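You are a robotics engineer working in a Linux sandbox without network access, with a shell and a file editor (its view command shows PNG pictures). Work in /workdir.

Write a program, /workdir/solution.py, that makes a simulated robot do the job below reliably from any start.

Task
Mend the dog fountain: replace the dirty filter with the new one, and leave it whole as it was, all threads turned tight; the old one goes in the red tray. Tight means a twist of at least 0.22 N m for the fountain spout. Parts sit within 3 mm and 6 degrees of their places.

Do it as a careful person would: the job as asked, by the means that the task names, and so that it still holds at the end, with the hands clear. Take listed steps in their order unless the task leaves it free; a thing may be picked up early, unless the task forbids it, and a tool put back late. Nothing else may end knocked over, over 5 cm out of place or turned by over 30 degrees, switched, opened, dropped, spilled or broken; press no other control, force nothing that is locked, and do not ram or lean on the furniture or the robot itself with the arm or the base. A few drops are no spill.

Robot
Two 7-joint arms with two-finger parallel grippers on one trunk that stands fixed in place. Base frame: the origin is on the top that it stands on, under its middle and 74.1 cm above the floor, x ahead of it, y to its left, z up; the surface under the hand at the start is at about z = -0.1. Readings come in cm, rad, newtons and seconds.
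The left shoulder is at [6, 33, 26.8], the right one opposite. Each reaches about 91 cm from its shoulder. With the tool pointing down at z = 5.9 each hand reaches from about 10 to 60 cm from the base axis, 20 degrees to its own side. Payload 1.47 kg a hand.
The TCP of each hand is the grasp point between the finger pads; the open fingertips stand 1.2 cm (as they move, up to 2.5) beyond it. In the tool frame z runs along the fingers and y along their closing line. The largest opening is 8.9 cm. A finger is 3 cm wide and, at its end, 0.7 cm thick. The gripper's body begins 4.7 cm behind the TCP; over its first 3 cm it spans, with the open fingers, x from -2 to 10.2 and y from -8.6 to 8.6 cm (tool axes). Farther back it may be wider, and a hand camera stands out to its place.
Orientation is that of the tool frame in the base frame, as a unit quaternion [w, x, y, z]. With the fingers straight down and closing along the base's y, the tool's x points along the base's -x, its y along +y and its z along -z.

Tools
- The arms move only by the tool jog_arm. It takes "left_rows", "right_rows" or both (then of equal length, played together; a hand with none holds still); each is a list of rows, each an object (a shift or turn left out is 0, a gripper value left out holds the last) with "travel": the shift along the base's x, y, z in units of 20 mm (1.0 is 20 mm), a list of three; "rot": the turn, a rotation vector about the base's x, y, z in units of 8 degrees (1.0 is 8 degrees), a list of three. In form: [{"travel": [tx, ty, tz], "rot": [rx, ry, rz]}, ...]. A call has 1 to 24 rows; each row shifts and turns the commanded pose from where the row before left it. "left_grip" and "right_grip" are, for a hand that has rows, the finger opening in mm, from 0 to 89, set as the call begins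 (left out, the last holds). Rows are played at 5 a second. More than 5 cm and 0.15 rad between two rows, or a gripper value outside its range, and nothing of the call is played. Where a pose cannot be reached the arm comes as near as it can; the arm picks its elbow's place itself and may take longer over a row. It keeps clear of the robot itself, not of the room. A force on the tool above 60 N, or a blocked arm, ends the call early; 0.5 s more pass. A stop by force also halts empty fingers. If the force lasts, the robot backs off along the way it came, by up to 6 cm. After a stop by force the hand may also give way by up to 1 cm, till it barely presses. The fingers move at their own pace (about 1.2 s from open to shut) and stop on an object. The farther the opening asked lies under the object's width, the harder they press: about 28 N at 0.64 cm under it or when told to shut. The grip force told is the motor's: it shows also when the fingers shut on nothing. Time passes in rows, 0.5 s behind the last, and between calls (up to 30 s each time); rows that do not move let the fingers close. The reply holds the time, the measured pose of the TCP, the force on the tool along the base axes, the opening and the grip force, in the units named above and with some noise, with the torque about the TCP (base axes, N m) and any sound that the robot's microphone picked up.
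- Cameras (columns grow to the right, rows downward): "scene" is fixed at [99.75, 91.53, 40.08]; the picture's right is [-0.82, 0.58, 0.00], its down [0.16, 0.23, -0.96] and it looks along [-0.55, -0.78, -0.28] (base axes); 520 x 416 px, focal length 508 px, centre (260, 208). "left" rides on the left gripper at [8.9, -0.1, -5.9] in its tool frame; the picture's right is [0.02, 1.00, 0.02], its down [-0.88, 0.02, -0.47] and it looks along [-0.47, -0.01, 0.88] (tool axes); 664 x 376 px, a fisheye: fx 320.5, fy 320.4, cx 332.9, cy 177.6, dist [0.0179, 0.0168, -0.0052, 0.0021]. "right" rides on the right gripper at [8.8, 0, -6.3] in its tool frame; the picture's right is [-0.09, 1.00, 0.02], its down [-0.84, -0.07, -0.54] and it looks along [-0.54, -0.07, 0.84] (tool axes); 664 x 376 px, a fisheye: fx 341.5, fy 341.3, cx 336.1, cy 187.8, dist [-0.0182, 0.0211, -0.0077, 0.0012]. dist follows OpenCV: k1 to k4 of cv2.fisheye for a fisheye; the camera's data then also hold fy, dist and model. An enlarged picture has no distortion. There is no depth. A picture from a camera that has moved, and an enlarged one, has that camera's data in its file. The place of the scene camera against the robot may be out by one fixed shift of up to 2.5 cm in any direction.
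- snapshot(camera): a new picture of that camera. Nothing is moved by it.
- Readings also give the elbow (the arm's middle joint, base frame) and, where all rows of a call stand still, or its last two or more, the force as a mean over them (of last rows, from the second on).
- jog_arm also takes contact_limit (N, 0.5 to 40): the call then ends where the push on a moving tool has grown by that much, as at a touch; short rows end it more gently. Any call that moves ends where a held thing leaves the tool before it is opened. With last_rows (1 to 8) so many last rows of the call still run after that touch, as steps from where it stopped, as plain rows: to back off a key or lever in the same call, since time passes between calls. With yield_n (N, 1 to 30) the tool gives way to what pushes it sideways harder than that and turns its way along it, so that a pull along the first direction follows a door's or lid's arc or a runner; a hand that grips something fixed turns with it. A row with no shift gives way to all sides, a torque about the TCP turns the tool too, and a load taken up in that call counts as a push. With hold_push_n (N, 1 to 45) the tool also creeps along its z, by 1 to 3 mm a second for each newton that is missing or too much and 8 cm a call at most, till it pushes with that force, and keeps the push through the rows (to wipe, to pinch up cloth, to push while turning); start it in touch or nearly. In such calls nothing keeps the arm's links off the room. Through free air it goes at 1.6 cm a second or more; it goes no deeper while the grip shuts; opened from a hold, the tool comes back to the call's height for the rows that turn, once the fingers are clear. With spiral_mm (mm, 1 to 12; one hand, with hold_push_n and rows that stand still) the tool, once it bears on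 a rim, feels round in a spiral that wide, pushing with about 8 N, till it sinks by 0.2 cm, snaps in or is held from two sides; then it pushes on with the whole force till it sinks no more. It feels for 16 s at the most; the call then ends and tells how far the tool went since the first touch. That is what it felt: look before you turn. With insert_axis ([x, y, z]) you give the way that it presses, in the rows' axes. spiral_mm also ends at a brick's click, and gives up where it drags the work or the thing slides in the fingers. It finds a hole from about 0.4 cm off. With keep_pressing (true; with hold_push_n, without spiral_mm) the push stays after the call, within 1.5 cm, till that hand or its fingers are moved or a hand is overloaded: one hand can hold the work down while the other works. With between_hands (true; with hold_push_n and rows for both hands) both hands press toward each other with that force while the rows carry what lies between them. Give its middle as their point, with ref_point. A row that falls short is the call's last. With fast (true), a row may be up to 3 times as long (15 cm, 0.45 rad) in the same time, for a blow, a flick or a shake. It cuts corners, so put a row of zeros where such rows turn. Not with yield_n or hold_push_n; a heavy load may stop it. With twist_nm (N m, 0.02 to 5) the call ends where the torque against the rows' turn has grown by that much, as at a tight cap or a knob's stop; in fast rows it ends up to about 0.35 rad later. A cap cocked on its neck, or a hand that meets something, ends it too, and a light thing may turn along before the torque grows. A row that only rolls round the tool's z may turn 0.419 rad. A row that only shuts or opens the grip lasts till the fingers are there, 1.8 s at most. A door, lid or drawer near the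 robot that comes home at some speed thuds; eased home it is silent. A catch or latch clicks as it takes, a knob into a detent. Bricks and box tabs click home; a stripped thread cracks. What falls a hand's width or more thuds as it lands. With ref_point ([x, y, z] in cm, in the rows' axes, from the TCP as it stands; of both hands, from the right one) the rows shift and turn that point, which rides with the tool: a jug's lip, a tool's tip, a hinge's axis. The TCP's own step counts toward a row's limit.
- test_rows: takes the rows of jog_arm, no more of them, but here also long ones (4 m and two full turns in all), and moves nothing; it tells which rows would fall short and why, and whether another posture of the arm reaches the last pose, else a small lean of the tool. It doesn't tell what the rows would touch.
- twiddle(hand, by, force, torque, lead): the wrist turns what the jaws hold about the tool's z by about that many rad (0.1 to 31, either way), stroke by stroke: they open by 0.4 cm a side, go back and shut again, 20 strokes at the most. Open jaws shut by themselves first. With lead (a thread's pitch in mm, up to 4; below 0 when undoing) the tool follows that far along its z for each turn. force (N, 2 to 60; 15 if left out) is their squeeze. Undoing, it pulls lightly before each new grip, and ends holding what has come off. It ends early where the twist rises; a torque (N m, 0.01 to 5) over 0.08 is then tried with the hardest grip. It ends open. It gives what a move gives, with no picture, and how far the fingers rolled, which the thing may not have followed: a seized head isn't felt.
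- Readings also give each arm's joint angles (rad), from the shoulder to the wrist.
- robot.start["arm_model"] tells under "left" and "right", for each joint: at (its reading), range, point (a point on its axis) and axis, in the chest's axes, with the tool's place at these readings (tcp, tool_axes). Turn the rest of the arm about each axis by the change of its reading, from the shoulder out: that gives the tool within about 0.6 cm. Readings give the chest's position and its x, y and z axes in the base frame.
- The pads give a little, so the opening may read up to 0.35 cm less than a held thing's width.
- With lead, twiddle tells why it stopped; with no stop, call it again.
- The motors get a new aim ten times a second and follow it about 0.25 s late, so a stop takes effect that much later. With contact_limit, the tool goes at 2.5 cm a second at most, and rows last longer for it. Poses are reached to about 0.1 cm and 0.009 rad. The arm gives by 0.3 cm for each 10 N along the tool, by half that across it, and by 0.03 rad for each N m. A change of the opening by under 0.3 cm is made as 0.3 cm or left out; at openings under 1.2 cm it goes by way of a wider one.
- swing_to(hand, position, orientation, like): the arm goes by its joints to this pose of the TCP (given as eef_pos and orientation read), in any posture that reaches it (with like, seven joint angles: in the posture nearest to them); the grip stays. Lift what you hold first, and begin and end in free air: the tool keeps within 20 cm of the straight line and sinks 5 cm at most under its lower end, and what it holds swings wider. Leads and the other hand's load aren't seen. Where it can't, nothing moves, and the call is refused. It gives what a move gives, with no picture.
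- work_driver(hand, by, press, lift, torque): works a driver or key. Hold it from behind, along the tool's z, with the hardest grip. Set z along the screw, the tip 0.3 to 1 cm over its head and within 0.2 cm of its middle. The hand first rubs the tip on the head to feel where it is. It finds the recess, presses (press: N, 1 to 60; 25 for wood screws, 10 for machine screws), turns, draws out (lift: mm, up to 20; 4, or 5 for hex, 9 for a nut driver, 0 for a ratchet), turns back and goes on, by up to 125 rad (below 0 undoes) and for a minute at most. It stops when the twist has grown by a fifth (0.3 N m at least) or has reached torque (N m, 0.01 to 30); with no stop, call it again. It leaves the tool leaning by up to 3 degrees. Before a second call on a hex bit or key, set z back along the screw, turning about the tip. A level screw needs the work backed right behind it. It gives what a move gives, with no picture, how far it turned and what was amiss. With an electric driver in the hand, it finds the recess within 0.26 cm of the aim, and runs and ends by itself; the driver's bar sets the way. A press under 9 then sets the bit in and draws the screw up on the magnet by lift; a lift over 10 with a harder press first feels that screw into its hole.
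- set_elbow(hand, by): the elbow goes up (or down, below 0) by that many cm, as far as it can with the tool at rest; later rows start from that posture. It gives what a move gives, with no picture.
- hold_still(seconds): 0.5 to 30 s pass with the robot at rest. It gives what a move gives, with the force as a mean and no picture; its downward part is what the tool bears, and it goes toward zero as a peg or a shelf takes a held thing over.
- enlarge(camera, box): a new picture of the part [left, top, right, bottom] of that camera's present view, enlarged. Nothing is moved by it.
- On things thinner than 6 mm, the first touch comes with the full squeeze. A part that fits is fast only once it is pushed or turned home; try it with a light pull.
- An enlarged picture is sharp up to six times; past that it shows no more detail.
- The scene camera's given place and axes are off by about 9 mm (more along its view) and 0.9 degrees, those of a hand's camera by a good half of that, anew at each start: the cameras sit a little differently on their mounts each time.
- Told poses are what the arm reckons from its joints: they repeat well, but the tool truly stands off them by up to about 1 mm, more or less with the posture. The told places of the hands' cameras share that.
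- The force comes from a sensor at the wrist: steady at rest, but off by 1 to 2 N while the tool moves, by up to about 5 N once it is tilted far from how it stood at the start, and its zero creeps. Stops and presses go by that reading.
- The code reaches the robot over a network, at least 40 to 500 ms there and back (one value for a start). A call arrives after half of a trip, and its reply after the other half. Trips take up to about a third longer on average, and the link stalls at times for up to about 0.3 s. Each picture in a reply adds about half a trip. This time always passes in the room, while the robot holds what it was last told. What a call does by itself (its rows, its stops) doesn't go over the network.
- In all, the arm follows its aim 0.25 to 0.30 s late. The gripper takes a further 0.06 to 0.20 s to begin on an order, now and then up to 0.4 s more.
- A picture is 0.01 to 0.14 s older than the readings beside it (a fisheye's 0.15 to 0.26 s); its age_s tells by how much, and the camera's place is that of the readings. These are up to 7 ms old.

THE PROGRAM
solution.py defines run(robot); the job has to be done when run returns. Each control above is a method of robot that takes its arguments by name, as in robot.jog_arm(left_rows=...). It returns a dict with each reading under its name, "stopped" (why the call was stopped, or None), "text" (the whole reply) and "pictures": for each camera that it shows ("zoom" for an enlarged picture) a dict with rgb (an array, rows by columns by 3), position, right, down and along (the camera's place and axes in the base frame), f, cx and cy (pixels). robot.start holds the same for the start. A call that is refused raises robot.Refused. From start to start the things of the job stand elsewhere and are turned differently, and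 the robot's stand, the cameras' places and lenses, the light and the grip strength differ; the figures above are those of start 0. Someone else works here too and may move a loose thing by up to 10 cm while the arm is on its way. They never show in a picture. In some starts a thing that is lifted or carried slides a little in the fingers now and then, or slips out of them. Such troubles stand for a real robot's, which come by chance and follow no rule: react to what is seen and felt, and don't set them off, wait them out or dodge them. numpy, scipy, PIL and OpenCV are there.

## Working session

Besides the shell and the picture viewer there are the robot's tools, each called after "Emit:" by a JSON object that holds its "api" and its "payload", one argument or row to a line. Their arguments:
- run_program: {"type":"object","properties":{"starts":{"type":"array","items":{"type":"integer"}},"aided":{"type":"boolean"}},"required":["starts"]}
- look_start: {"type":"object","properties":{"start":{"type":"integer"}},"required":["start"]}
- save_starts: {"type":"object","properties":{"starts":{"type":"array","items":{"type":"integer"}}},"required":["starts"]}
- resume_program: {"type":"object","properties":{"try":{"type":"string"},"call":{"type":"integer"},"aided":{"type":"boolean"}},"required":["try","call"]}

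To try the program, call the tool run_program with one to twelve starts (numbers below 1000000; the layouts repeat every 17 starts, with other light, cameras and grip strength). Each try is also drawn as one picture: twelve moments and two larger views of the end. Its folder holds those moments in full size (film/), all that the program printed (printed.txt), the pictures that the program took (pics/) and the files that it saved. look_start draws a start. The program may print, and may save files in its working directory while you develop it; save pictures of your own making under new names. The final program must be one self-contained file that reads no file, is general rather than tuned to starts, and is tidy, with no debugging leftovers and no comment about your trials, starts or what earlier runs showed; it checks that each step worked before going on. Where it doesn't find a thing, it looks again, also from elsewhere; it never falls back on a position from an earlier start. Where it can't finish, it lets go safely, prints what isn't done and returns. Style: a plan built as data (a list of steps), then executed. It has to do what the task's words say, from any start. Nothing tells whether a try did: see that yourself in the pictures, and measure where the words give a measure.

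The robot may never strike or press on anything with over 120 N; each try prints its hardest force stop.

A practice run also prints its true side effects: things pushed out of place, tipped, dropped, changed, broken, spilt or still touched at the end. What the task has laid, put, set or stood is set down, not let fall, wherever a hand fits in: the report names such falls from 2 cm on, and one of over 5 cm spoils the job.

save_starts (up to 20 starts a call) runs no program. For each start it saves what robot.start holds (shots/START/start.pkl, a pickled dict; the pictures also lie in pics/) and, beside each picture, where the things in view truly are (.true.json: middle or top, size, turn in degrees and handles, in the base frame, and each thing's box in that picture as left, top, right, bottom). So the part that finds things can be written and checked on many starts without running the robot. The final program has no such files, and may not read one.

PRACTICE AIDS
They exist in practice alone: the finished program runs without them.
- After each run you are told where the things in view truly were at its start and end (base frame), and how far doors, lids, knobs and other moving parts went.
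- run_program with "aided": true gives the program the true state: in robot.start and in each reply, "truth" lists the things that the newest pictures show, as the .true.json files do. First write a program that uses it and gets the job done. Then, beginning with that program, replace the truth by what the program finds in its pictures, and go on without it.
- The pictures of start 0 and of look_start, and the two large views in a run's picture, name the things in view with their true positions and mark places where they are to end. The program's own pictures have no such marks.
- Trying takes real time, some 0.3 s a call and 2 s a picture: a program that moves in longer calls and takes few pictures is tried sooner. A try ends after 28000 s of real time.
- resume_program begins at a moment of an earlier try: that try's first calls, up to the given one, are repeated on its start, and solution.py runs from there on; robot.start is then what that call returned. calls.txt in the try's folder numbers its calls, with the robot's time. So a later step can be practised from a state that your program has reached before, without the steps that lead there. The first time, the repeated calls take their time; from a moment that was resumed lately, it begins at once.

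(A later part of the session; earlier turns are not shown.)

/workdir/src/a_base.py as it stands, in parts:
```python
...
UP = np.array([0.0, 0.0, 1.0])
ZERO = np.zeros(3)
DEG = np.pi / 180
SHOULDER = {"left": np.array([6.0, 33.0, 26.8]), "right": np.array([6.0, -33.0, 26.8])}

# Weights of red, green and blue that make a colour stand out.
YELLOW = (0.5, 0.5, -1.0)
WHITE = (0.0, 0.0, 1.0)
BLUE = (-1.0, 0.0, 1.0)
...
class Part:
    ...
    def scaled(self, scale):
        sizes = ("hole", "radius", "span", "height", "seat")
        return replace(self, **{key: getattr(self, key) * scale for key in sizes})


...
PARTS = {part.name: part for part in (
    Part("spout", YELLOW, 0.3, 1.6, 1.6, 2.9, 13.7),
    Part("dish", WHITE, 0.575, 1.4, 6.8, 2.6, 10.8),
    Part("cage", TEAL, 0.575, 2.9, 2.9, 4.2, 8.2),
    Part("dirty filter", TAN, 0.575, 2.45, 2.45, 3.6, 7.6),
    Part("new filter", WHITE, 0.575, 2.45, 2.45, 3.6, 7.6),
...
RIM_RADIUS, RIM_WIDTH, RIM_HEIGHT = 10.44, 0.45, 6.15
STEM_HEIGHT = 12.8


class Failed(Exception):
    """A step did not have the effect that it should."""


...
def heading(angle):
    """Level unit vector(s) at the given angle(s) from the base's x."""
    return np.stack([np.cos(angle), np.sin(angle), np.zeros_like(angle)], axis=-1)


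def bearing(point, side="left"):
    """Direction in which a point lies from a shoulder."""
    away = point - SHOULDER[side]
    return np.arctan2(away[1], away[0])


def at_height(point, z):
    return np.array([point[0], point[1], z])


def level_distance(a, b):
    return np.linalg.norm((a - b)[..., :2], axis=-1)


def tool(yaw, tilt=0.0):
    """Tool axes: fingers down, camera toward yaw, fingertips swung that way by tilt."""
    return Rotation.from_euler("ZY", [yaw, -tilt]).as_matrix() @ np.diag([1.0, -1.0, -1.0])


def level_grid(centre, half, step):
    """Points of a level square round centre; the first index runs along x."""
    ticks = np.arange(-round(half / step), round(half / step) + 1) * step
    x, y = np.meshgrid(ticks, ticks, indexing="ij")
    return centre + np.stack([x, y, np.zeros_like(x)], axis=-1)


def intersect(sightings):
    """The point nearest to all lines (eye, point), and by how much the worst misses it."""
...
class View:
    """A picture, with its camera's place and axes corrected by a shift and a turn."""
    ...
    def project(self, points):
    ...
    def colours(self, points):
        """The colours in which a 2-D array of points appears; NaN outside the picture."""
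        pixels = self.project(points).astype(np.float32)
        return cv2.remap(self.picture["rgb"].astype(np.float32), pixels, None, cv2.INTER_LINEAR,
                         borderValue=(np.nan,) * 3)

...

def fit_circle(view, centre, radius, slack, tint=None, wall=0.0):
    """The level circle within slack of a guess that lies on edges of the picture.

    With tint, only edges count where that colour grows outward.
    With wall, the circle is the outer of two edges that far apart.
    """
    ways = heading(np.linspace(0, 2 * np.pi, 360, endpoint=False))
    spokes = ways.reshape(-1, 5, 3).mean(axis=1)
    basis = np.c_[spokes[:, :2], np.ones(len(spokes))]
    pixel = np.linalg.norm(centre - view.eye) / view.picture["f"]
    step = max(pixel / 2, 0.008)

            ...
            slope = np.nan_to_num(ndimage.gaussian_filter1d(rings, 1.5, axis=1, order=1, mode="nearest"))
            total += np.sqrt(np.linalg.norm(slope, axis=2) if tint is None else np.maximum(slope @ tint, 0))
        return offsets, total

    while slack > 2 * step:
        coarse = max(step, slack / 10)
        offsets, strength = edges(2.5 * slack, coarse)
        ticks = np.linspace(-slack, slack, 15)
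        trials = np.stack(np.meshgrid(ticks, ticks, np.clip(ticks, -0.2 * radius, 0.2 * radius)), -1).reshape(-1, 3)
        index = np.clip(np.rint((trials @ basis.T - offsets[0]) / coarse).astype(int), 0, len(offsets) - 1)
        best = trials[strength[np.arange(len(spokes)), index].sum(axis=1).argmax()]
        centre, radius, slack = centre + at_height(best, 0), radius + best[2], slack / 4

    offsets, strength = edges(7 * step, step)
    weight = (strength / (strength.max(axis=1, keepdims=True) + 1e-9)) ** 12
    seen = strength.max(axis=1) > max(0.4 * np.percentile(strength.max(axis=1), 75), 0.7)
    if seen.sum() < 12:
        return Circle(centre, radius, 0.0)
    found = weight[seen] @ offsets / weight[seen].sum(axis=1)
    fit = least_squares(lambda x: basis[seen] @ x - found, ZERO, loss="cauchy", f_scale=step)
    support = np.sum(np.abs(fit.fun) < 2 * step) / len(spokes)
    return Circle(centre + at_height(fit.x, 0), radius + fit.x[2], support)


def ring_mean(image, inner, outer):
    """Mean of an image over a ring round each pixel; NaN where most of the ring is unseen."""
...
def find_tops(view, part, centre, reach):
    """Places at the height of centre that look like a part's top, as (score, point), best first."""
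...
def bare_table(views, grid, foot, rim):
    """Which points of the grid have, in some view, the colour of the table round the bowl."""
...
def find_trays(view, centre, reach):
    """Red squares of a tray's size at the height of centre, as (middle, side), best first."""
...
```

```bash
cd /workdir && python3 - <<'E'
p='src/a_base.py'; s=open(p).read()
s=s.replace('''def fit_circle(view, centre, radius, slack, tint=None, wall=0.0):
    """The level circle within slack of a guess that lies on edges of the picture.

''','''def fit_circle(view, centre, radius, slack, give=0.1, tint=None, wall=0.0):
    """The level circle within slack of a guess that lies on edges of the picture.

    give is the share by which the radius may be off.
''')
s=s.replace("np.clip(ticks, -0.2 * radius, 0.2 * radius)), -1).reshape(-1, 3)","ticks * min(1, give * radius / slack)), -1).reshape(-1, 3)")
s=s.replace('''    fit = least_squares(lambda x: basis[seen] @ x - found, ZERO, loss="cauchy", f_scale=step)
''','''    limits = np.array([np.inf, np.inf, give * radius])
    fit = least_squares(lambda x: basis[seen] @ x - found, ZERO, bounds=(-limits, limits),
                        loss="cauchy", f_scale=step)
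''')
s=s.replace('''class Failed(Exception):
    """A step did not have the effect that it should."""
''','''class Failed(Exception):
    """A step did not have the effect that it should."""
''')
s=s.replace('''def level_grid(centre''','''def in_reach(pos, tilt):
    """Whether the left arm reaches a point with its fingers swung outward by tilt."""
    rot = tool(bearing(pos), tilt)
    return WRIST_RANGE[0] < np.linalg.norm(pos + rot @ WRIST - SHOULDER["left"]) < WRIST_RANGE[1]


def least_tilt(pos):
    """The smallest tilt at which the left arm reaches a point, or None."""
    tilts = sorted(np.arange(-30, 46) * DEG, key=abs)
    return next((tilt for tilt in tilts if in_reach(pos, tilt)), None)


def fingertip(width):
    """How far the fingertips stand beyond the TCP at an opening."""
    return np.sqrt(5.5 ** 2 - (width / 2 - 0.9) ** 2) - 3.0


def level_grid(centre''')
s=s.replace('''
# Weights of red''','''WRIST = np.array([-7.6, 0.0, -24.7])  # from the TCP, in tool axes
WRIST_RANGE = (14.5, 64.3)  # from the shoulder

# Weights of red''')
s=s.replace("STEM_HEIGHT = 12.8\n","STEM_HEIGHT = 12.8\nPITCH = 0.2\nTRAY_FLOOR = 0.4\n")
open(p,'w').write(s)
E
cat > src/b_arm.py <<'E'


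# -------------------------------------------------------------------- arms

class Arm:
    """One arm: its newest readings, its moves and its camera."""

    def __init__(self, robot, side):
        self.robot, self.side = robot, side
        self.load_width = None
        self.read(robot.start)
        self.correction = np.zeros(6)
        self.lens = robot.start["pictures"][side]
        self.lens_pose = (self.pos, self.rot)

    def read(self, reply):
        """Take in a reply's readings and return why the call was stopped, if it was."""
        own = {key.partition("_")[2]: value for key, value in reply.items() if key.startswith(self.side + "_")}
        self.pos = np.array(own["eef_pos"], float)
        self.rot = Rotation.from_quat(np.roll(own["orientation"], -1)).as_matrix()
        self.force = np.array(own.get("mean force", own["wrist_force"]))
        self.width, self.joints = own["width"], own["joint angles"]
        if self.load_width and self.width < self.load_width - 0.8:
            self.load_width = None
            raise Failed("the part slipped out of the fingers")
        return reply.get("stopped")

    def jog(self, shift=ZERO, turn=ZERO, step=2.5, arc=0.12, rest=0, opening=None, **options):
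        """Shift and turn the tool by rows of at most step and arc, then stand still for rest rows."""
        count = int(np.ceil(max(np.linalg.norm(shift) / step, np.linalg.norm(turn) / arc, 1)))
        row = {"travel": (shift / count / 2).tolist(), "rot": (turn / count / (8 * DEG)).tolist()}
        rows = [row] * count + [{}] * rest
        if opening is not None:
            options[self.side + "_grip"] = float(np.clip(10 * opening, 0, 89))
        for first in range(0, len(rows), 24):
            stopped = self.read(self.robot.jog_arm(**{self.side + "_rows": rows[first:first + 24]}, **options))
            if stopped:
                return stopped
        return None

    def head_for(self, pos, rot=None, **options):
        turn = ZERO if rot is None else Rotation.from_matrix(rot @ self.rot.T).as_rotvec()
        return self.jog(pos - self.pos, turn, **options)

    def move(self, pos, rot=None, exact=False, **options):
        """Go straight to a pose, and fail if it isn't reached."""
        stopped = self.head_for(pos, rot, rest=0 if exact else 2, **options)
        if np.linalg.norm(pos - self.pos) > (0.5 if exact else 1.5):
            raise Failed(f"the {self.side} hand did not get to its place ({stopped or 'out of reach'})")
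        if exact:
            self.head_for(pos, rot, rest=2)

    def touch(self, shift, force, step=0.4):
        """Shift the tool gently till it meets that force; tell whether it did."""
        return bool(self.jog(shift, step=step, contact_limit=force))

    def swing(self, pos, rot, roll=0.0):
        """Go to a pose by the joints, into the posture with the elbow up."""
        like = [-bearing(pos, self.side), 0, 0, 1.8, 0, 1.2, roll]
        if self.side == "right":
            like[0] *= -1
        self.read(self.robot.swing_to(hand=self.side, position=pos.tolist(), like=[float(q) for q in like],
                                      orientation=np.roll(Rotation.from_matrix(rot).as_quat(), 1).tolist()))

    def open(self, width):
        self.load_width = None
        self.jog(opening=width)

    def close_on(self, width, tolerance=0.45):
        """Grip with full force, and fail unless the fingers stop at about that width."""
        self.jog(opening=0, rest=1)
        if abs(self.width + 0.15 - width) > tolerance:
            raise Failed(f"the {self.side} fingers stopped at {self.width} cm, not at {width:.1f}")
        self.load_width = self.width

    def camera(self, pos=None, rot=None):
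        """The camera's geometry at a pose of the tool, by default the present one."""
        pos, rot = (self.pos, self.rot) if pos is None else (pos, rot)
        turn = rot @ self.lens_pose[1].T
        moved = {key: turn @ self.lens[key] for key in ("right", "down", "along")}
        moved["position"] = pos + turn @ (self.lens["position"] - self.lens_pose[0])
        return View({**self.lens, **moved}, self.correction)

    def look(self):
        return View(self.robot.snapshot(camera=self.side)["pictures"][self.side], self.correction)

    def zoom(self, point, radius):
        """An enlarged view of what lies within radius of a point."""
        camera = self.camera()
        half = max(radius * self.lens["f"] / np.linalg.norm(point - camera.eye), 40)
        size = np.array(self.lens["rgb"].shape[1::-1])
        half = min(half, size[1] / 2)
        middle = np.clip(camera.project(point), half, size - half)
        box = [int(edge) for edge in (*(middle - half), *(middle + half))]
        return View(self.robot.enlarge(camera=self.side, box=box)["pictures"]["zoom"], self.correction)
E
cat > src/c_job.py <<'E'


# --------------------------------------------------------------------- job

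# Poses from which the table is searched: distance and bearing from the left shoulder, height, tilt.
LOOKOUTS = [(42, -0.25, 38, 0.2), (68, -0.25, 34, 0.55), (32, -0.8, 36, 0.0), (52, 0.1, 38, 0.3)]
# Poses round the spout that gauge the camera: outward, leftward, upward, yaw and tilt in degrees.
GAUGE_POSES = [(-5, 0, 16, 0, 20), (0, 0, 7, -60, 0), (0, 0, 8, 30, 0), (0, 0, 6, 120, 0),
               (-4, 0, 6, 0, 30), (-3, 6, 13, 0, 5)]
STANDBY = np.array([32.0, -17.0, 43.0])
STROKE = 120 * DEG


def rim_tool(yaw):
    """Axes of the right tool when its fingers straddle the bowl's rim."""
    return tool(yaw, 15 * DEG) @ Rotation.from_euler("z", 90 * DEG).as_matrix()


def find_hole(view, part, near, reach):
    """The hole in a part's top within reach of a point, as it appears at that height, or None."""
    for score, spot in find_tops(view, part, near, reach):
        hole = fit_circle(view, spot, part.hole, 0.25, give=0.15, tint=(0.5, 0.5, 0))
        if score > 20 and hole.support > 0.6:
            return hole
    return None


class Job:
    """What is known about the work, and the steps that change it."""

    def __init__(self, robot):
        self.left, self.right = Arm(robot, "left"), Arm(robot, "right")
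        self.parts, self.scale = PARTS, 1.0
        self.foot = ZERO        # the fountain's axis, on the table
        self.tops = {}          # where the top of each loose part was last known to be
        self.berths = {}        # free places on the table, set aside for parts
        self.held = None        # the part in the left hand
        self.held_top = None    # its top, in tool axes
        self.steadied = False   # whether the right hand is at the bowl

    # ---- moving about

    def on_axis(self, height):
        return self.foot + height * UP

    def travel(self, pos, rot, **options):
        """Bring the left tool to a pose by a way that leads over the fountain."""
        arm = self.left
        clear = self.foot[2] + (26 if self.held == "dish" else 22) * self.scale
        if level_distance(pos, arm.pos) > 3:
            way = [at_height(point, max(point[2], clear)) for point in (arm.pos, pos)]
            if abs(bearing(pos) - bearing(arm.pos)) > 30 * DEG:
                spans = [level_distance(point, SHOULDER["left"]) for point in way]
                bend = SHOULDER["left"] + np.mean(spans) * heading((bearing(pos) + bearing(arm.pos)) / 2)
                way.insert(1, at_height(bend, max(way[0][2], way[1][2])))
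            if way[0][2] > arm.pos[2]:
                arm.move(way[0])
            for point in way[1:]:
                if np.linalg.norm(point - pos) > 0:
                    arm.move(point, rot)
        arm.move(pos, rot, **options)

    def straighten(self):
        """Bring the left elbow back up if it has wandered."""
        arm = self.left
        if max(abs(arm.joints[2]), abs(arm.joints[4])) > 0.4:
            arm.swing(arm.pos, arm.rot, arm.joints[6])

    def look_at(self, point, distance, tilt=None):
        """A view of a point from that far off, with the least tilt of the hand unless one is given."""
        for lean in [tilt] if tilt is not None else np.arange(0, 70, 5) * DEG:
            rot = tool(bearing(point), lean)
            camera = self.left.camera(ZERO, rot)
            pos = point - distance * camera.axes[:, 2] - camera.eye
            if in_reach(pos, lean):
                break
        self.travel(pos, rot)
        self.straighten()
        return self.left.look()

    def lookouts(self):
        """Views of the whole work area, taken one by one."""
        for span, angle, height, tilt in LOOKOUTS:
            self.travel(at_height(SHOULDER["left"] + span * heading(angle), height), tool(angle, tilt))
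            yield self.left.look()

    def raise_hands(self):
        span, angle, height, tilt = LOOKOUTS[0]
        self.right.move(at_height(self.right.pos, STANDBY[2]))
        self.right.swing(STANDBY, rim_tool(bearing(STANDBY, "right")), 90 * DEG)
        self.left.move(at_height(self.left.pos, height))
        self.left.swing(at_height(SHOULDER["left"] + span * heading(angle), height), tool(angle, tilt))

    # ---- finding things

    def find_fountain(self):
        """Find the yellow spout that has the bowl's rim round it, and measure both."""
        spout = PARTS["spout"]
        for view in self.lookouts():
            for _, top in find_tops(view, spout, at_height(view.eye, spout.seat), 35):
                rim = fit_circle(view, at_height(top, RIM_HEIGHT), RIM_RADIUS, 1.6, give=0.14, wall=RIM_WIDTH)
                if rim.support > 0.45:
                    return self.gauge(top)
        raise Failed("the fountain is nowhere to be seen")

    def gauge(self, top):
        """Sight the spout from all round: that gives the camera's true mount and the fountain's size."""
        arm, spout, outward = self.left, PARTS["spout"], bearing(top)
        sightings, wide = [], []
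        for out, aside, up, yaw, tilt in GAUGE_POSES:
            pos = top + out * heading(outward) + aside * heading(outward + 90 * DEG) + up * UP
            arm.move(pos, tool(outward + yaw * DEG, tilt * DEG))
            view = arm.zoom(top, 3.5)
            hole = find_hole(view, spout, top, 3)
            if not hole:
                raise Failed("the spout is no longer where it was seen")
            sightings.append((view, hole.centre))
            if len(sightings) > 1:
                top = intersect([(view.eye, point) for view, point in sightings])[0]
            if up > 7:
                wide.append(arm.look())

        def misses(unknown):
            gaps = []
            for told, point in sightings:
                true, ray = View(told.picture, unknown[:6]), (point - told.eye) @ told.axes
                gaps.append(np.cross((unknown[6:] - true.eye) @ true.axes, ray / np.linalg.norm(ray)))
            return np.r_[np.ravel(gaps), 0.05 * unknown[:3], 2.5 * unknown[3:6]]

        fit = least_squares(misses, np.r_[arm.correction, top])
        if np.abs(fit.fun[:-6]).max() > 0.08:
            raise Failed("the sightings of the spout disagree")
        arm.correction, top = fit.x[:6], fit.x[6:]

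        wide = [View(view.picture, arm.correction) for view in wide]
        guess = top - (spout.seat - RIM_HEIGHT) * UP
        rims = [fit_circle(view, guess, RIM_RADIUS, 1.2, wall=RIM_WIDTH) for view in wide]
        centre, miss = intersect([(view.eye, rim.centre) for view, rim in zip(wide, rims)] + [(top, guess)])
        if miss > 0.2:
            raise Failed("the sightings of the bowl disagree")
        radii = [rim.radius * (view.eye[2] - centre[2]) / (view.eye[2] - guess[2]) for view, rim in zip(wide, rims)]
        self.scale = np.median(radii) / RIM_RADIUS
        self.parts = {name: part.scaled(self.scale) for name, part in PARTS.items()}
        self.foot = centre - RIM_HEIGHT * self.scale * UP
        self.spout_height = top[2] - self.foot[2]

    def sight_bowl(self, view):
        """Update the fountain's place from a view of its rim; tell whether the rim was seen."""
        radius, wall = RIM_RADIUS * self.scale, RIM_WIDTH * self.scale
        known = self.on_axis(RIM_HEIGHT * self.scale)
        step = 0.3
        grid = level_grid(known, 30, step)
        blue = view.colours(grid) @ BLUE
        contrast = np.nan_to_num(ring_mean(blue, (radius - 2) / step, radius / step)
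                                 - ring_mean(blue, radius / step, (radius + 2) / step))
        for guess in (known, grid.reshape(-1, 3)[contrast.argmax()]):
            rim = fit_circle(view, guess, radius, 1.0, give=0.0005, wall=wall)
            if rim.support > 0.3:
                self.foot = at_height(rim.centre, self.foot[2])
                return True
        return False

    def find_bowl(self, tilt=0.0):
        """Look at the bowl from above till it is seen where it was expected."""
        for distance in (29, 29, 40, 29, 45, 29):
            expected = self.foot
            aim = self.on_axis(RIM_HEIGHT * self.scale) - 4 * heading(bearing(self.foot))
            view = self.look_at(aim, distance * self.scale, tilt)
            if self.sight_bowl(view) and level_distance(self.foot, expected) < 1:
                return
        raise Failed("the bowl's rim can't be made out")

    def choose_berths(self):
        """Map the bare table and set a place aside for each part that will be put back."""
        looks = self.lookouts()
        views = [next(looks), next(looks)]
        self.step = 0.4
        self.grid = level_grid(at_height(SHOULDER["left"] + 45 * heading(bearing(self.foot)), self.foot[2]), 50, self.step)
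        self.bare = bare_table(views, self.grid, self.foot, RIM_RADIUS * self.scale)
        new = self.parts["new filter"]
        for _, top in find_tops(views[1], new, at_height(views[1].eye, self.foot[2] + TRAY_FLOOR + new.height), 40)[:1]:
            self.tops[new.name] = top
        span = level_distance(self.grid, SHOULDER["left"])
        toward_right = -heading(bearing(self.foot, "right"))
        from_right_hand = np.min([level_distance(self.grid, self.foot + d * toward_right) for d in (12, 20, 28)], axis=0)
        room = ndimage.distance_transform_edt(np.pad(self.bare, 1))[1:-1, 1:-1] * self.step
        for name, wanted in (("dish", 11), ("spout", 9), ("cage", 9)):
            score = (np.minimum(room, wanted) - 0.03 * level_distance(self.grid, self.foot)
                     - np.maximum(20 - from_right_hand, 0) - 100 * ((span < 22.5) | (span > 66)))
            self.berths[name] = self.grid.reshape(-1, 3)[score.argmax()]
            room = np.minimum(room, level_distance(self.grid, self.berths[name]) - self.parts[name].span)

    def find_part(self, part):
        """The top of a loose part, looked for where it was last and then all over the table."""
        known = self.tops[part.name]
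        view = self.look_at(known, 32)
        for score, top in find_tops(view, part, known, 16):
            if score > 25:
                return top
        raise Failed(f"the {part.name} is nowhere to be seen")

    # ---- the right hand

    def steady_bowl(self):
        """Pinch the bowl's rim with the right hand, so that the fountain can't turn or lift."""
        arm = self.right
        self.free_bowl()
        self.find_bowl()
        self.steadied = True
        for back in (30, 12, 0):
            yaw = bearing(self.foot, "right")
            rot = rim_tool(yaw)
            rim = self.on_axis(RIM_HEIGHT * self.scale) - 10.28 * self.scale * heading(yaw)
            pos = rim - (back + 0.6) * rot[:, 2]
            if back:
                arm.move(pos, rot, opening=2.5)
            else:
                arm.move(pos, rot, step=0.5, contact_limit=5)
            if back == 12:
                self.find_bowl()
        arm.close_on(0.9, 0.5)
        arm.load_width = None

    def free_bowl(self):
        arm = self.right
        if self.steadied:
            arm.open(2.5)
            arm.move(arm.pos - (STANDBY[2] - 5 - arm.pos[2]) * arm.rot[:, 2])
            arm.swing(STANDBY, rim_tool(bearing(STANDBY, "right")), 90 * DEG)
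            self.steadied = False

    # ---- taking and setting down

    def grasp(self, part, top):
        """Close the left fingers on a part whose top is at a known place."""
        arm = self.left
        arm.close_on(2 * part.radius)
        self.held, self.held_top = part.name, (top - arm.pos) @ arm.rot

    def top_of_held(self):
        return self.left.pos + self.left.rot @ self.held_top

    def let_go(self):
        """Open the left fingers and draw them back from the part."""
        arm, name = self.left, self.held
        self.tops[name], self.held = self.top_of_held(), None
        arm.open(arm.width + 1.6)
        arm.move(arm.pos - 7 * arm.rot[:, 2])

    def unscrew_spout(self):
        arm, spout = self.left, self.parts["spout"]
        self.find_bowl()
        start = tool(bearing(self.foot, "right") - STROKE / 2)
        wide = 2 * spout.radius + 1.2
        self.travel(self.on_axis(self.spout_height + 4), start, opening=wide)
        arm.move(self.on_axis(self.spout_height + 0.2), start, step=0.5, contact_limit=5)
        rise = PITCH * STROKE / (2 * np.pi)
        for _ in range(24):
            arm.move(self.on_axis(self.spout_height + 0.2), start, exact=True)
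            unloaded = arm.force[2]
            self.grasp(spout, self.on_axis(self.spout_height))
            arm.jog(rise * UP, STROKE * UP, arc=0.2)
            self.spout_height = min(self.spout_height + rise, spout.seat + 0.7)
            arm.jog(0.25 * UP, rest=3)
            if unloaded - arm.force[2] < 2.5 and not arm.touch(3.5 * UP, 6):
                return
            self.held = None
            arm.jog(-0.25 * UP)
            arm.open(wide)
        raise Failed("the spout does not come off its thread")

    def lift_off(self, name):
        """Draw a part up off the stem."""
        arm, part = self.left, self.parts[name]
        self.find_bowl()
        rot, top = tool(bearing(self.foot)), self.on_axis(part.seat)
        stem = STEM_HEIGHT * self.scale
        above = max(0.9 if name == "dish" else 0.2, stem - part.seat - 4.5)
        self.travel(self.on_axis(stem + 3), rot, opening=2 * part.radius + 1.6)
        arm.move(top + above * UP, rot, exact=True, step=0.5, contact_limit=5)
        unloaded = arm.force[2]
        self.grasp(part, top)
        bottom = self.parts["cage"].seat - self.parts["cage"].height
        if arm.touch((stem - bottom + 1) * UP, 40, step=0.5):
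            raise Failed(f"the {name} sticks on the stem")
        arm.jog(rest=3)
        print(name, 'weighs', unloaded - arm.force[2])

    def set_down(self, place, depth):
        """Lower the held part, which reaches depth under its top, onto a place, and let it go."""
        arm = self.left
        rot = tool(bearing(place), least_tilt(place + depth * UP))
        pos = place + depth * UP - rot @ self.held_top
        self.travel(pos + 6 * UP, rot)
        if not arm.touch(-7.5 * UP, 3):
            raise Failed(f"the {self.held} met no ground")
        print('set down', self.held, arm.pos - pos)
        self.let_go()

    def lay_aside(self, name):
        depth = self.parts[name].height + (self.parts["cage"].height if name == "dish" else 0)
        self.set_down(self.berths[name], depth)

    def discard(self, name):
        """Set the held part down in the red tray."""
        aim = at_height(SHOULDER["left"] + 24 * heading(-1.1), self.foot[2] + 2.5)
        for _ in range(4):
            trays = find_trays(self.look_at(aim, 36, 0.0), aim, 30)
            if not trays:
                raise Failed("the red tray is nowhere to be seen")
            expected, aim = aim, trays[0][0]
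            if level_distance(aim, expected) < 2:
                break
        place = at_height(aim, self.foot[2] + TRAY_FLOOR)
        self.set_down(place, self.parts[name].height)

    def pick_up(self, name):
        """Take a loose part that stands upright."""
        arm, part = self.left, self.parts[name]
        top = self.find_part(part)
        above = 0.9 if name == "dish" else 0.2

        def grip_pose():
            outward = heading(bearing(top))
            for tilt in sorted(np.arange(-30, 46) * DEG, key=abs):
                pos = top + above * UP - 1.9 * np.sin(tilt) * outward
                if in_reach(pos, tilt):
                    return pos, tool(bearing(top), tilt), tilt
            raise Failed(f"the {name} is out of reach")

        pos, rot, self.tilt = grip_pose()
        sightings = []
        for back in (7, 0):
            if back:
                arm.move(pos - back * rot[:, 2], rot, opening=2 * part.radius + 2.2)
            else:
                arm.move(pos, rot, exact=True, step=0.5, contact_limit=5)
            view = arm.zoom(top, 3.2)
            hole = find_hole(view, replace(part, span=part.radius), top, 2) if name != 'dish' else fit_circle(view, top, part.hole, 0.6, tint=(0.5, 0.5, 0))
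            if not hole or hole.support < 0.6:
                raise Failed(f"the {name} is no longer where it was seen")
            top = hole.centre
            sightings.append((view.eye, top))
            if back:
                pos, rot, self.tilt = grip_pose()
        both, miss = intersect(sightings)
        print('pick', name, 'tilt', self.tilt / DEG, sightings[0][1], top, both, miss)
        top = both
        self.grasp(part, top)
        hole = fit_circle(arm.zoom(top, 3.2), top, part.hole, 0.4, tint=(0.5, 0.5, 0))
        self.held_top, self.held_hole = (hole.centre - arm.pos) @ arm.rot, hole.radius
        print('held', self.held_top, hole)
        arm.move(arm.pos + 1.5 * UP - 0.5 * rot[:, 2])
        arm.move(arm.pos - 8 * rot[:, 2])

    def put_on_stem(self, name):
        arm, part = self.left, self.parts[name]
        self.find_bowl(self.tilt)
        rot = tool(bearing(self.foot), self.tilt)
        depth = part.height + (self.parts["cage"].height if name == "dish" else 0)
        stem = STEM_HEIGHT * self.scale
        self.travel(self.on_axis(stem + depth + 1) - rot @ self.held_top, rot, exact=True)
        top = self.top_of_held()
        hole = fit_circle(arm.zoom(top, 3.2), top, part.hole, 0.8, tint=(0.5, 0.5, 0))
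        print('before', (hole.centre - arm.pos) @ arm.rot, hole)
        arm.touch(self.on_axis(part.seat - 0.8) - self.top_of_held(), 10 if name == "new filter" else 5, step=0.3)
        short = self.top_of_held()[2] - self.foot[2] - part.seat
        print('short', name, short)
        if short > (1.0 if name == "spout" else 0.4):
            raise Failed(f"the {name} does not go down the stem")
        if name != "spout":
            arm.touch(-UP, 14, step=0.15)
            print('pushed', name, self.top_of_held()[2] - self.foot[2] - part.seat)
        self.let_go()

    def screw_spout(self):
        arm, spout = self.left, self.parts["spout"]
        height = self.tops["spout"][2] - self.foot[2]
        self.find_bowl()
        start = tool(bearing(self.foot, "right") + STROKE / 2)
        wide = 2 * spout.radius + 1.2
        self.travel(self.on_axis(height + 4), start, opening=wide)
        arm.move(self.on_axis(height + 0.2), start, step=0.5, contact_limit=5)
        sink = PITCH * STROKE / (2 * np.pi)

        def stroke(angle, twist, arc):
            arm.move(self.on_axis(height + 0.1), start, exact=True)
            arm.close_on(2 * spout.radius)
            stopped = arm.jog(-(sink + 0.1) * angle / STROKE * UP, -angle * UP, arc=arc, twist_nm=twist)
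            turned = Rotation.from_matrix(arm.rot @ start.T).magnitude()
            arm.open(wide)
            return turned if stopped else None

        for count in range(24):
            if stroke(STROKE, 0.28, 0.1) is not None:
                break
            height = max(height - sink, spout.seat)
        print('strokes', count, stroke(70 * DEG, 0.42, 0.055), stroke(40 * DEG, 0.3, 0.03))
        top = self.on_axis(spout.seat)
        sightings = []
        for up in (0, 14):
            arm.move(arm.pos + up * UP)
            view = arm.zoom(top, 3)
            sightings.append((view.eye, find_hole(view, spout, top, 2).centre))
        print('spout over seat', intersect(sightings)[0] - top)
        arm.move(arm.pos + 5 * UP, tool(bearing(arm.pos)))


PLAN = [
    (Job.raise_hands,),
    (Job.find_fountain,),
    (Job.choose_berths,),
    (Job.steady_bowl,),
    (Job.unscrew_spout,),
    (Job.lay_aside, "spout"),
    (Job.lift_off, "dish"),
    (Job.lay_aside, "dish"),
    (Job.lift_off, "dirty filter"),
    (Job.free_bowl,),
    (Job.discard, "dirty filter"),
    (Job.pick_up, "new filter"),
    (Job.put_on_stem, "new filter"),
    (Job.pick_up, "dish"),
    (Job.put_on_stem, "dish"),
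    (Job.pick_up, "spout"),
    (Job.put_on_stem, "spout"),
    (Job.steady_bowl,),
    (Job.screw_spout,),
    (Job.free_bowl,),
]


def run(robot):
    job = Job(robot)
    for action, *arguments in PLAN:
        for attempt in range(2):
            try:
                action(job, *arguments)
                break
            except (Failed, robot.Refused) as trouble:
                print("Not done:", action.__name__, arguments, trouble)
                if attempt or action not in (Job.find_fountain, Job.pick_up) or job.held:
                    job.left.look(); robot.snapshot(camera="scene")
                    return
E
cat > src/z_dev.py <<'E'


# ======== development wrapper ========
import builtins as _b, functools as _f, pickle as _p, traceback as _tb
np.set_printoptions(precision=2, suppress=True, linewidth=200)
_LOG = open('log.txt', 'w'); _REC = []; _DEPTH = [0]
def _log(*a): _b.print(*a, file=_LOG, flush=True)
def print(*a):
    _log('>>', *a)
    if str(a[0]).startswith(('Not done', 'Trying')): _b.print(*a)
class _Spy:
    def __init__(s, r): s._r = r; s.start = r.start; s.Refused = r.Refused; s.n = 0; s.T = {}
    def __getattr__(s, name):
        def call(**k):
            try: r = getattr(s._r, name)(**k)
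            except s.Refused as e:
                _log('REFUSED', name, e); raise
            s.n += 1
            _REC.append((name, k, {a: ({c: {x: y for x, y in p.items() if x != 'rgb'} for c, p in b.items()} if a == 'pictures' else b) for a, b in r.items()}))
            side = 'right' if 'right_rows' in k or k.get('hand') == 'right' else 'left'
            opt = {a: (round(b, 2) if isinstance(b, float) else b) for a, b in k.items() if not a.endswith('rows') and a not in ('position', 'orientation', 'like', 'hand', 'box')}
            if side + '_eef_pos' in r:
                extra = {a: str(b)[:150] for a, b in r.items() if b and not a.startswith(('left', 'right', 'chest', 'stopped in')) and a not in ('text', 'truth', 'pictures', 'time')}
                _log(s.n, r['time'], name[:3], side[0], opt or '', r[side + '_eef_pos'], 'F', r[side + '_wrist_force'], 'Mz', r[side + '_moment'][2], 'w', r[side + '_width'], 'q', np.round(r[side + '_joint angles'], 1), extra or '')
            else: _log(s.n, name, opt)
            for t in r.get('truth') or []:
                key = (t.get('centre') or t.get('top'), t.get('tilt'), t.get('yaw'), t.get('foot_top_z'))
                if s.T.get(t['name']) != key and any(w in t['name'] for w in ('fountain', 'filter', 'dish', 'tray')):
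                    s.T[t['name']] = key; _log('      T', t['name'], *key)
            return r
        return call
def _trace(f):
    @_f.wraps(f)
    def g(self, *a, **k):
        _log('  ' * _DEPTH[0] + '==', f.__name__, *[getattr(x, 'name', x) for x in a if isinstance(x, (str, Part))]); _DEPTH[0] += 1
        try: return f(self, *a, **k)
        finally:
            _DEPTH[0] -= 1
            if f.__name__ in ('gauge', 'find_bowl'): _log('   foot', self.foot, 'scale %.3f' % self.scale, 'corr', list(np.round(self.left.correction, 5).tolist()) if f.__name__ == 'gauge' else '')
    return g
for _n, _v in list(vars(Job).items()):
    if callable(_v) and not _n.startswith('_') and _n not in ('on_axis', 'travel', 'straighten', 'top_of_held', 'lookouts', 'sight_bowl', 'look_at', 'depth_of', 'room_at', 'hand_room', 'grip_pose', 'clearance'): setattr(Job, _n, _trace(_v))
PLAN = [tuple(getattr(Job, x.__name__) if callable(x) else x for x in s) for s in PLAN]
_run = run
def run(robot):
    try: _run(_Spy(robot))
    except Exception: _log(_tb.format_exc()); _b.print(_tb.format_exc()[-400:])
    finally: _p.dump(_REC, open('rec.pkl', 'wb'))
E
cat > build.sh <<'E'
#!/bin/sh
cd /workdir
if [ "$1" = final ]; then cat src/a_base.py src/b_arm.py src/c_job.py > solution.py; else cat src/a_base.py src/b_arm.py src/c_job.py src/z_dev.py $2 > solution.py; fi
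python3 -m py_compile solution.py
E
chmod +x build.sh; ./build.sh
```

```text
(no output)
```

Emit:
{"api": "run_program", "payload": {
  "starts": [0,1],
  "aided": true
}}

```text
start 0: the program ran to its end; ended at 205 s after 99 calls; force stops 0; side effects: fountain bowl is still touched; fountain spout is still touched; picture: runs/016_start0/film.png
truly, at the start (base frame, cm): fountain bowl middle [57.9, 28.3, 5.9], turned -166.0 degrees; new filter middle [83.3, 19.3, 2.0], turned -120.0 degrees; filter cage middle [57.9, 28.3, 5.7], turned -166.0 degrees; drinking dish middle [57.9, 28.3, 8.9], turned -166.0 degrees; fountain spout middle [57.9, 28.3, 11.7], turned -113.0 degrees; dirty filter middle [57.9, 28.3, 5.4], turned -166.0 degrees; fountain scrap top [17.2, 13.4, 0.3], turned -168.0 degrees; dog fountain leaflet middle [54.2, 1.8, 13.2], turned -171.0 degrees; red tray middle [17.2, 13.4, 1.6], turned -168.0 degrees; yellow t-shirt middle [61.4, -24.2, 3.1], its own corners (two of the hem, then the upper outer ends) [[60.5, -16.3, 0.1], [61.8, -23.5, 0.1], [51.9, -29.7, 0.0], [68.8, -18.3, 0.0]], the middle of its top edge [59.7, -32.7, 0.4], 20% lying open
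truly, at the end (base frame, cm): fountain bowl middle [57.7, 28.3, 5.9], turned -164.0 degrees; new filter middle [83.3, 19.3, 2.0], turned -120.0 degrees; filter cage middle [57.6, 28.4, 5.7], turned -163.0 degrees; drinking dish middle [57.6, 28.4, 8.9], turned -163.0 degrees; fountain spout middle [55.7, 25.1, 19.1], turned 146.0 degrees; dirty filter middle [57.7, 28.3, 5.4], turned -164.0 degrees; fountain scrap top [17.2, 13.4, 0.3], turned -168.0 degrees; dog fountain leaflet middle [54.2, 1.8, 13.2], turned -171.0 degrees; red tray middle [17.2, 13.4, 1.6], turned -168.0 degrees; green parts tray middle [89.5, 17.2, 0.5], turned -177.0 degrees
Not done: lay_aside ['spout'] the left hand did not get to its place (out of reach)

start 1: the program ran to its end; ended at 220 s after 112 calls; force stops 0; side effects: fountain bowl is still touched; picture: runs/016_start1/film.png
truly, at the start (base frame, cm): fountain bowl middle [43.9, 20.5, 6.4], turned 149.0 degrees; new filter middle [72.4, -5.5, 1.9], turned 113.0 degrees; filter cage middle [43.9, 20.5, 6.1], turned 149.0 degrees; drinking dish middle [43.9, 20.5, 9.7], turned 149.0 degrees; fountain spout middle [43.9, 20.5, 12.9], turned 81.0 degrees; dirty filter middle [43.9, 20.5, 5.8], turned 149.0 degrees; fountain scrap top [9.2, 13.8, -0.1], turned -176.0 degrees; dog fountain leaflet middle [33.3, -10.0, 12.8], turned 169.0 degrees
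truly, at the end (base frame, cm): fountain bowl middle [43.4, 20.6, 6.4], turned 152.0 degrees; new filter middle [72.4, -5.5, 1.9], turned 113.0 degrees; filter cage middle [43.3, 20.6, 6.1], turned 152.0 degrees; drinking dish middle [43.3, 20.5, 9.7], turned 152.0 degrees; fountain spout middle [58.8, 8.1, 1.1], turned -175.0 degrees; dirty filter middle [43.4, 20.6, 5.8], turned 152.0 degrees; fountain scrap top [9.2, 13.8, -0.1], turned -176.0 degrees; dog fountain leaflet middle [33.3, -10.0, 12.8], turned 169.0 degrees; red tray middle [9.2, 13.8, 1.3], turned -176.0 degrees; green parts tray middle [78.2, -3.5, 0.1], turned 171.0 degrees
Not done: lift_off ['dish'] the part slipped out of the fingers
```

```bash
cd /workdir && grep -n "==\|foot\|>>" runs/016_start0/log.txt | cut -c1-150; sed -n '/== steady/,$p' runs/016_start0/log.txt | cut -c1-190 | awk 'NR<48'; echo ...; tail -12 runs/016_start0/log.txt | cut -c1-250; echo; tail -22 runs/016_start1/log.txt | cut -c1-300
```

```text
1:== raise_hands
14:== find_fountain
17:  == gauge
35:   foot [58.   28.39 -0.14] scale 0.945 corr [-0.20113, -0.20544, -0.40655, -0.00359, 0.00269, -0.00131]
36:== choose_berths
41:== steady_bowl
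42:  == free_bowl
43:  == find_bowl
47:   foot [58.   28.38 -0.14] scale 0.945 corr 
50:  == find_bowl
53:   foot [58.   28.39 -0.14] scale 0.945 corr 
62:== unscrew_spout
63:  == find_bowl
69:   foot [57.74 28.47 -0.14] scale 0.945 corr 
79:  == grasp spout
112:  == grasp spout
137:  == grasp spout
175:  == grasp spout
210:  == grasp spout
240:  == grasp spout
268:  == grasp spout
295:  == grasp spout
305:== lay_aside spout
306:  == set_down
316:>> Not done: lay_aside ['spout'] the left hand did not get to its place (out of reach)
== steady_bowl
  == free_bowl
  == find_bowl
26 52.0 jog l  [57.7, 27.99, 23.68] F [-0.1, 0.0, 0.1] Mz 0.0 w 8.89 q [ 0.6  0.2 -0.6  1.8  0.1  1.2 -0.1] 
27 53.7 swi l  [57.7, 28.0, 23.64] F [-0.4, 0.1, -0.1] Mz 0.0 w 8.89 q [ 0.1  0.2 -0.   1.8  0.   1.2  0. ] 
28 snapshot {'camera': 'left'}
   foot [58.   28.38 -0.14] scale 0.945 corr 
29 58.5 jog r {'right_grip': 25.0} [46.58, 14.97, 35.18] F [-0.2, 0.0, 0.3] Mz -0.01 w 2.51 q [ 0.6  0.3  0.3  1.3 -0.1  1.2  1.6] 
30 61.4 jog r {'right_grip': 25.0} [49.62, 18.44, 17.84] F [-0.2, -0.1, 0.3] Mz 0.0 w 2.51 q [ 0.7  0.6  0.2  1.5 -0.2  0.8  1.7] 
  == find_bowl
31 62.9 jog l  [57.7, 27.98, 23.63] F [-0.2, 0.0, 0.2] Mz 0.0 w 8.89 q [ 0.1  0.2 -0.   1.8  0.   1.2  0. ] 
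32 snapshot {'camera': 'left'}
   foot [58.   28.39 -0.14] scale 0.945 corr 
33 69.1 jog r {'contact_limit': 5} [51.52, 20.82, 6.74] F [-0.1, 0.3, 0.3] Mz 0.0 w 2.51 q [ 0.7  0.8  0.2  1.4 -0.2  0.7  1.7] 
34 70.6 jog r {'contact_limit': 5} [51.6, 20.97, 6.37] F [-0.2, 0.0, 0.3] Mz 0.0 w 2.51 q [ 0.7  0.8  0.2  1.4 -0.2  0.7  1.7] 
35 72.5 jog r {'right_grip': 0.0} [51.6, 20.93, 6.37] F [0.8, 0.0, 0.6] Mz 0.02 w 0.61 q [ 0.7  0.8  0.2  1.4 -0.2  0.7  1.7] 
      T fountain bowl [57.7, 28.4, 5.9] 0 -164.0 [-0.1, 12.0]
      T filter cage [57.6, 28.5, 5.7] 0 -163.0 [3.7, 7.6]
      T drinking dish [57.6, 28.5, 8.9] 0 -163.0 [7.6, 10.1]
      T fountain spout [57.7, 28.4, 11.7] 0 -111.0 [10.3, 13.0]
      T dirty filter [57.7, 28.4, 5.4] 0 -164.0 [3.7, 7.1]
== unscrew_spout
  == find_bowl
36 73.9 jog l  [57.68, 28.09, 23.65] F [-0.2, -0.1, -0.1] Mz 0.0 w 8.89 q [ 0.1  0.2 -0.   1.8  0.   1.2  0. ] 
      T fountain bowl [57.6, 28.4, 5.9] 0 -164.0 [-0.1, 12.0]
      T fountain spout [57.6, 28.4, 11.7] 0 -111.0 [10.3, 13.0]
      T dirty filter [57.6, 28.4, 5.4] 0 -164.0 [3.7, 7.1]
37 snapshot {'camera': 'left'}
   foot [57.74 28.47 -0.14] scale 0.945 corr 
38 76.2 jog l {'left_grip': 42.24} [57.7, 28.48, 17.02] F [0.1, -0.1, 0.1] Mz 0.0 w 4.26 q [ 0.1  0.2  0.   1.9 -0.   1.  -0.1] 
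      T fountain bowl [57.7, 28.4, 5.9] 0 -164.0 [-0.1, 12.0]
      T filter cage [57.6, 28.4, 5.7] 0 -163.0 [3.7, 7.6]
      T drinking dish [57.6, 28.4, 8.9] 0 -163.0 [7.6, 10.1]
      T fountain spout [57.7, 28.4, 11.7] 0 -111.0 [10.3, 13.0]
      T dirty filter [57.7, 28.4, 5.4] 0 -164.0 [3.7, 7.1]
39 79.3 jog l {'contact_limit': 5} [57.74, 28.45, 13.26] F [-0.2, 0.0, 0.1] Mz 0.01 w 4.26 q [ 0.1  0.3  0.   2.   0.   0.9 -0.1] 
40 80.3 jog l  [57.73, 28.45, 13.26] F [-0.1, 0.1, 0.5] Mz 0.0 w 4.26 q [ 0.1  0.3  0.   2.   0.   0.9 -0.1] 
41 81.8 jog l  [57.77, 28.47, 13.26] F [0.1, 0.1, 0.1] Mz 0.02 w 4.26 q [ 0.1  0.3  0.   2.  -0.   0.9 -0.1] 
  == grasp spout
42 83.7 jog l {'left_grip': 0.0} [57.75, 28.42, 13.26] F [-1.0, -1.6, 0.5] Mz 0.02 w 2.96 q [ 0.1  0.3  0.   2.  -0.   0.9 -0.1] 
      T fountain bowl [57.6, 28.4, 5.9] 0 -164.0 [-0.1, 12.0]
      T filter cage [57.6, 28.5, 5.7] 0 -163.0 [3.7, 7.6]
      T drinking dish [57.6, 28.5, 8.9] 0 -163.0 [7.6, 10.1]
      T fountain spout [57.6, 28.4, 11.7] 0 -111.0 [10.3, 13.0]
      T dirty filter [57.6, 28.4, 5.4] 0 -164.0 [3.7, 7.1]
43 86.9 jog l  [57.72, 28.45, 13.33] F [-1.5, -1.9, 0.3] Mz 0.0 w 2.96 q [ 0.3  0.3 -0.2  2.   0.1  0.9  1.9] 
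      T fountain bowl [57.7, 28.4, 5.9] 0 -164.0 [-0.1, 12.0]
...
95 200.9 jog l  [57.7, 28.52, 20.7] F [-0.2, -0.1, -0.1] Mz 0.0 w 2.96 q [ 0.3  0.2 -0.2  1.9  0.   1.1  2. ] 
      T fountain spout [57.7, 28.5, 19.1] 0 126.0 [17.7, 20.5]
96 202.6 jog l  [55.78, 25.15, 20.74] F [0.9, 1.6, 1.7] Mz -0.01 w 2.96 q [ 0.4  0.1 -0.2  1.9  0.   1.1  2.4] 
      T fountain bowl [57.7, 28.3, 5.9] 0 -164.0 [-0.1, 12.0]
      T filter cage [57.6, 28.4, 5.7] 0 -163.0 [3.7, 7.6]
      T drinking dish [57.6, 28.4, 8.9] 0 -163.0 [7.6, 10.1]
      T fountain spout [55.7, 25.1, 19.1] 1 146.0 [17.8, 20.5]
      T dirty filter [57.7, 28.3, 5.4] 0 -164.0 [3.7, 7.1]
97 203.7 jog l  [55.78, 25.15, 20.73] F [0.7, 1.8, 2.4] Mz -0.02 w 2.96 q [ 0.4  0.1 -0.2  1.9  0.   1.1  2.4] 
>> Not done: lay_aside ['spout'] the left hand did not get to its place (out of reach)
98 snapshot {'camera': 'left'}
99 snapshot {'camera': 'scene'}

      T dirty filter [43.3, 20.7, 5.8] 0 152.0 [3.8, 7.7]
== lift_off dish
  == find_bowl
102 203.6 jog l  [58.77, 8.06, 22.99] F [-0.1, 0.4, -0.4] Mz 0.0 w 5.05 q [ 0.2  0.4  0.3  1.5 -0.1  1.2  0.1] 
103 206.2 jog l  [48.0, 20.34, 26.34] F [0.0, 0.2, -0.5] Mz 0.01 w 5.05 q [ 0.  -0.1  0.2  2.1  0.   1.2 -0.1] 
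104 snapshot {'camera': 'left'}
   foot [43.33 20.77 -0.62] scale 1.076 corr 
105 208.2 jog l  [43.33, 20.87, 23.03] F [0.0, 0.1, -0.4] Mz 0.0 w 5.05 q [ 0.  -0.3  0.2  2.3  0.1  1.1 -0.1] 
106 210.0 jog l {'left_grip': 46.12} [43.31, 20.73, 16.1] F [-0.2, 0.2, -0.4] Mz 0.01 w 4.65 q [ 0.1 -0.2  0.3  2.4  0.1  0.9 -0. ] 
107 212.5 jog l {'contact_limit': 5} [43.35, 20.7, 11.91] F [0.0, 0.4, -0.3] Mz 0.01 w 4.65 q [ 0.  -0.1  0.3  2.5  0.   0.8 -0. ] 
108 213.8 jog l  [43.34, 20.82, 11.92] F [0.0, 0.3, -0.4] Mz 0.01 w 4.65 q [ 0.  -0.1  0.3  2.5  0.   0.8 -0. ] 
  == grasp dish
109 215.6 jog l {'left_grip': 0.0} [43.34, 20.82, 11.92] F [0.0, 0.3, -0.2] Mz 0.01 w 2.94 q [ 0.  -0.1  0.3  2.5  0.   0.8 -0. ] 
      T drinking dish [43.3, 20.8, 9.7] 0 152.0 [8.3, 11.1]
110 219.1 jog l {'contact_limit': 40} [43.4, 20.75, 19.46] F [0.0, 0.3, 0.0] Mz 0.01 w 0.0 q [ 0.1 -0.2  0.3  2.4  0.1  1.  -0. ] {'stopped': 'stopped in row 15 (left hand): the held thing left the tool; the commanded pose is now the measured one'}
      T fountain bowl [43.4, 20.6, 6.4] 0 152.0 [-0.5, 13.3]
      T filter cage [43.3, 20.6, 6.1] 0 152.0 [3.8, 8.3]
      T drinking dish [43.3, 20.5, 9.7] 0 152.0 [8.3, 11.1]
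      T dirty filter [43.4, 20.6, 5.8] 0 152.0 [3.8, 7.7]
>> Not done: lift_off ['dish'] the part slipped out of the fingers
111 snapshot {'camera': 'left'}
112 snapshot {'camera': 'scene'}
```

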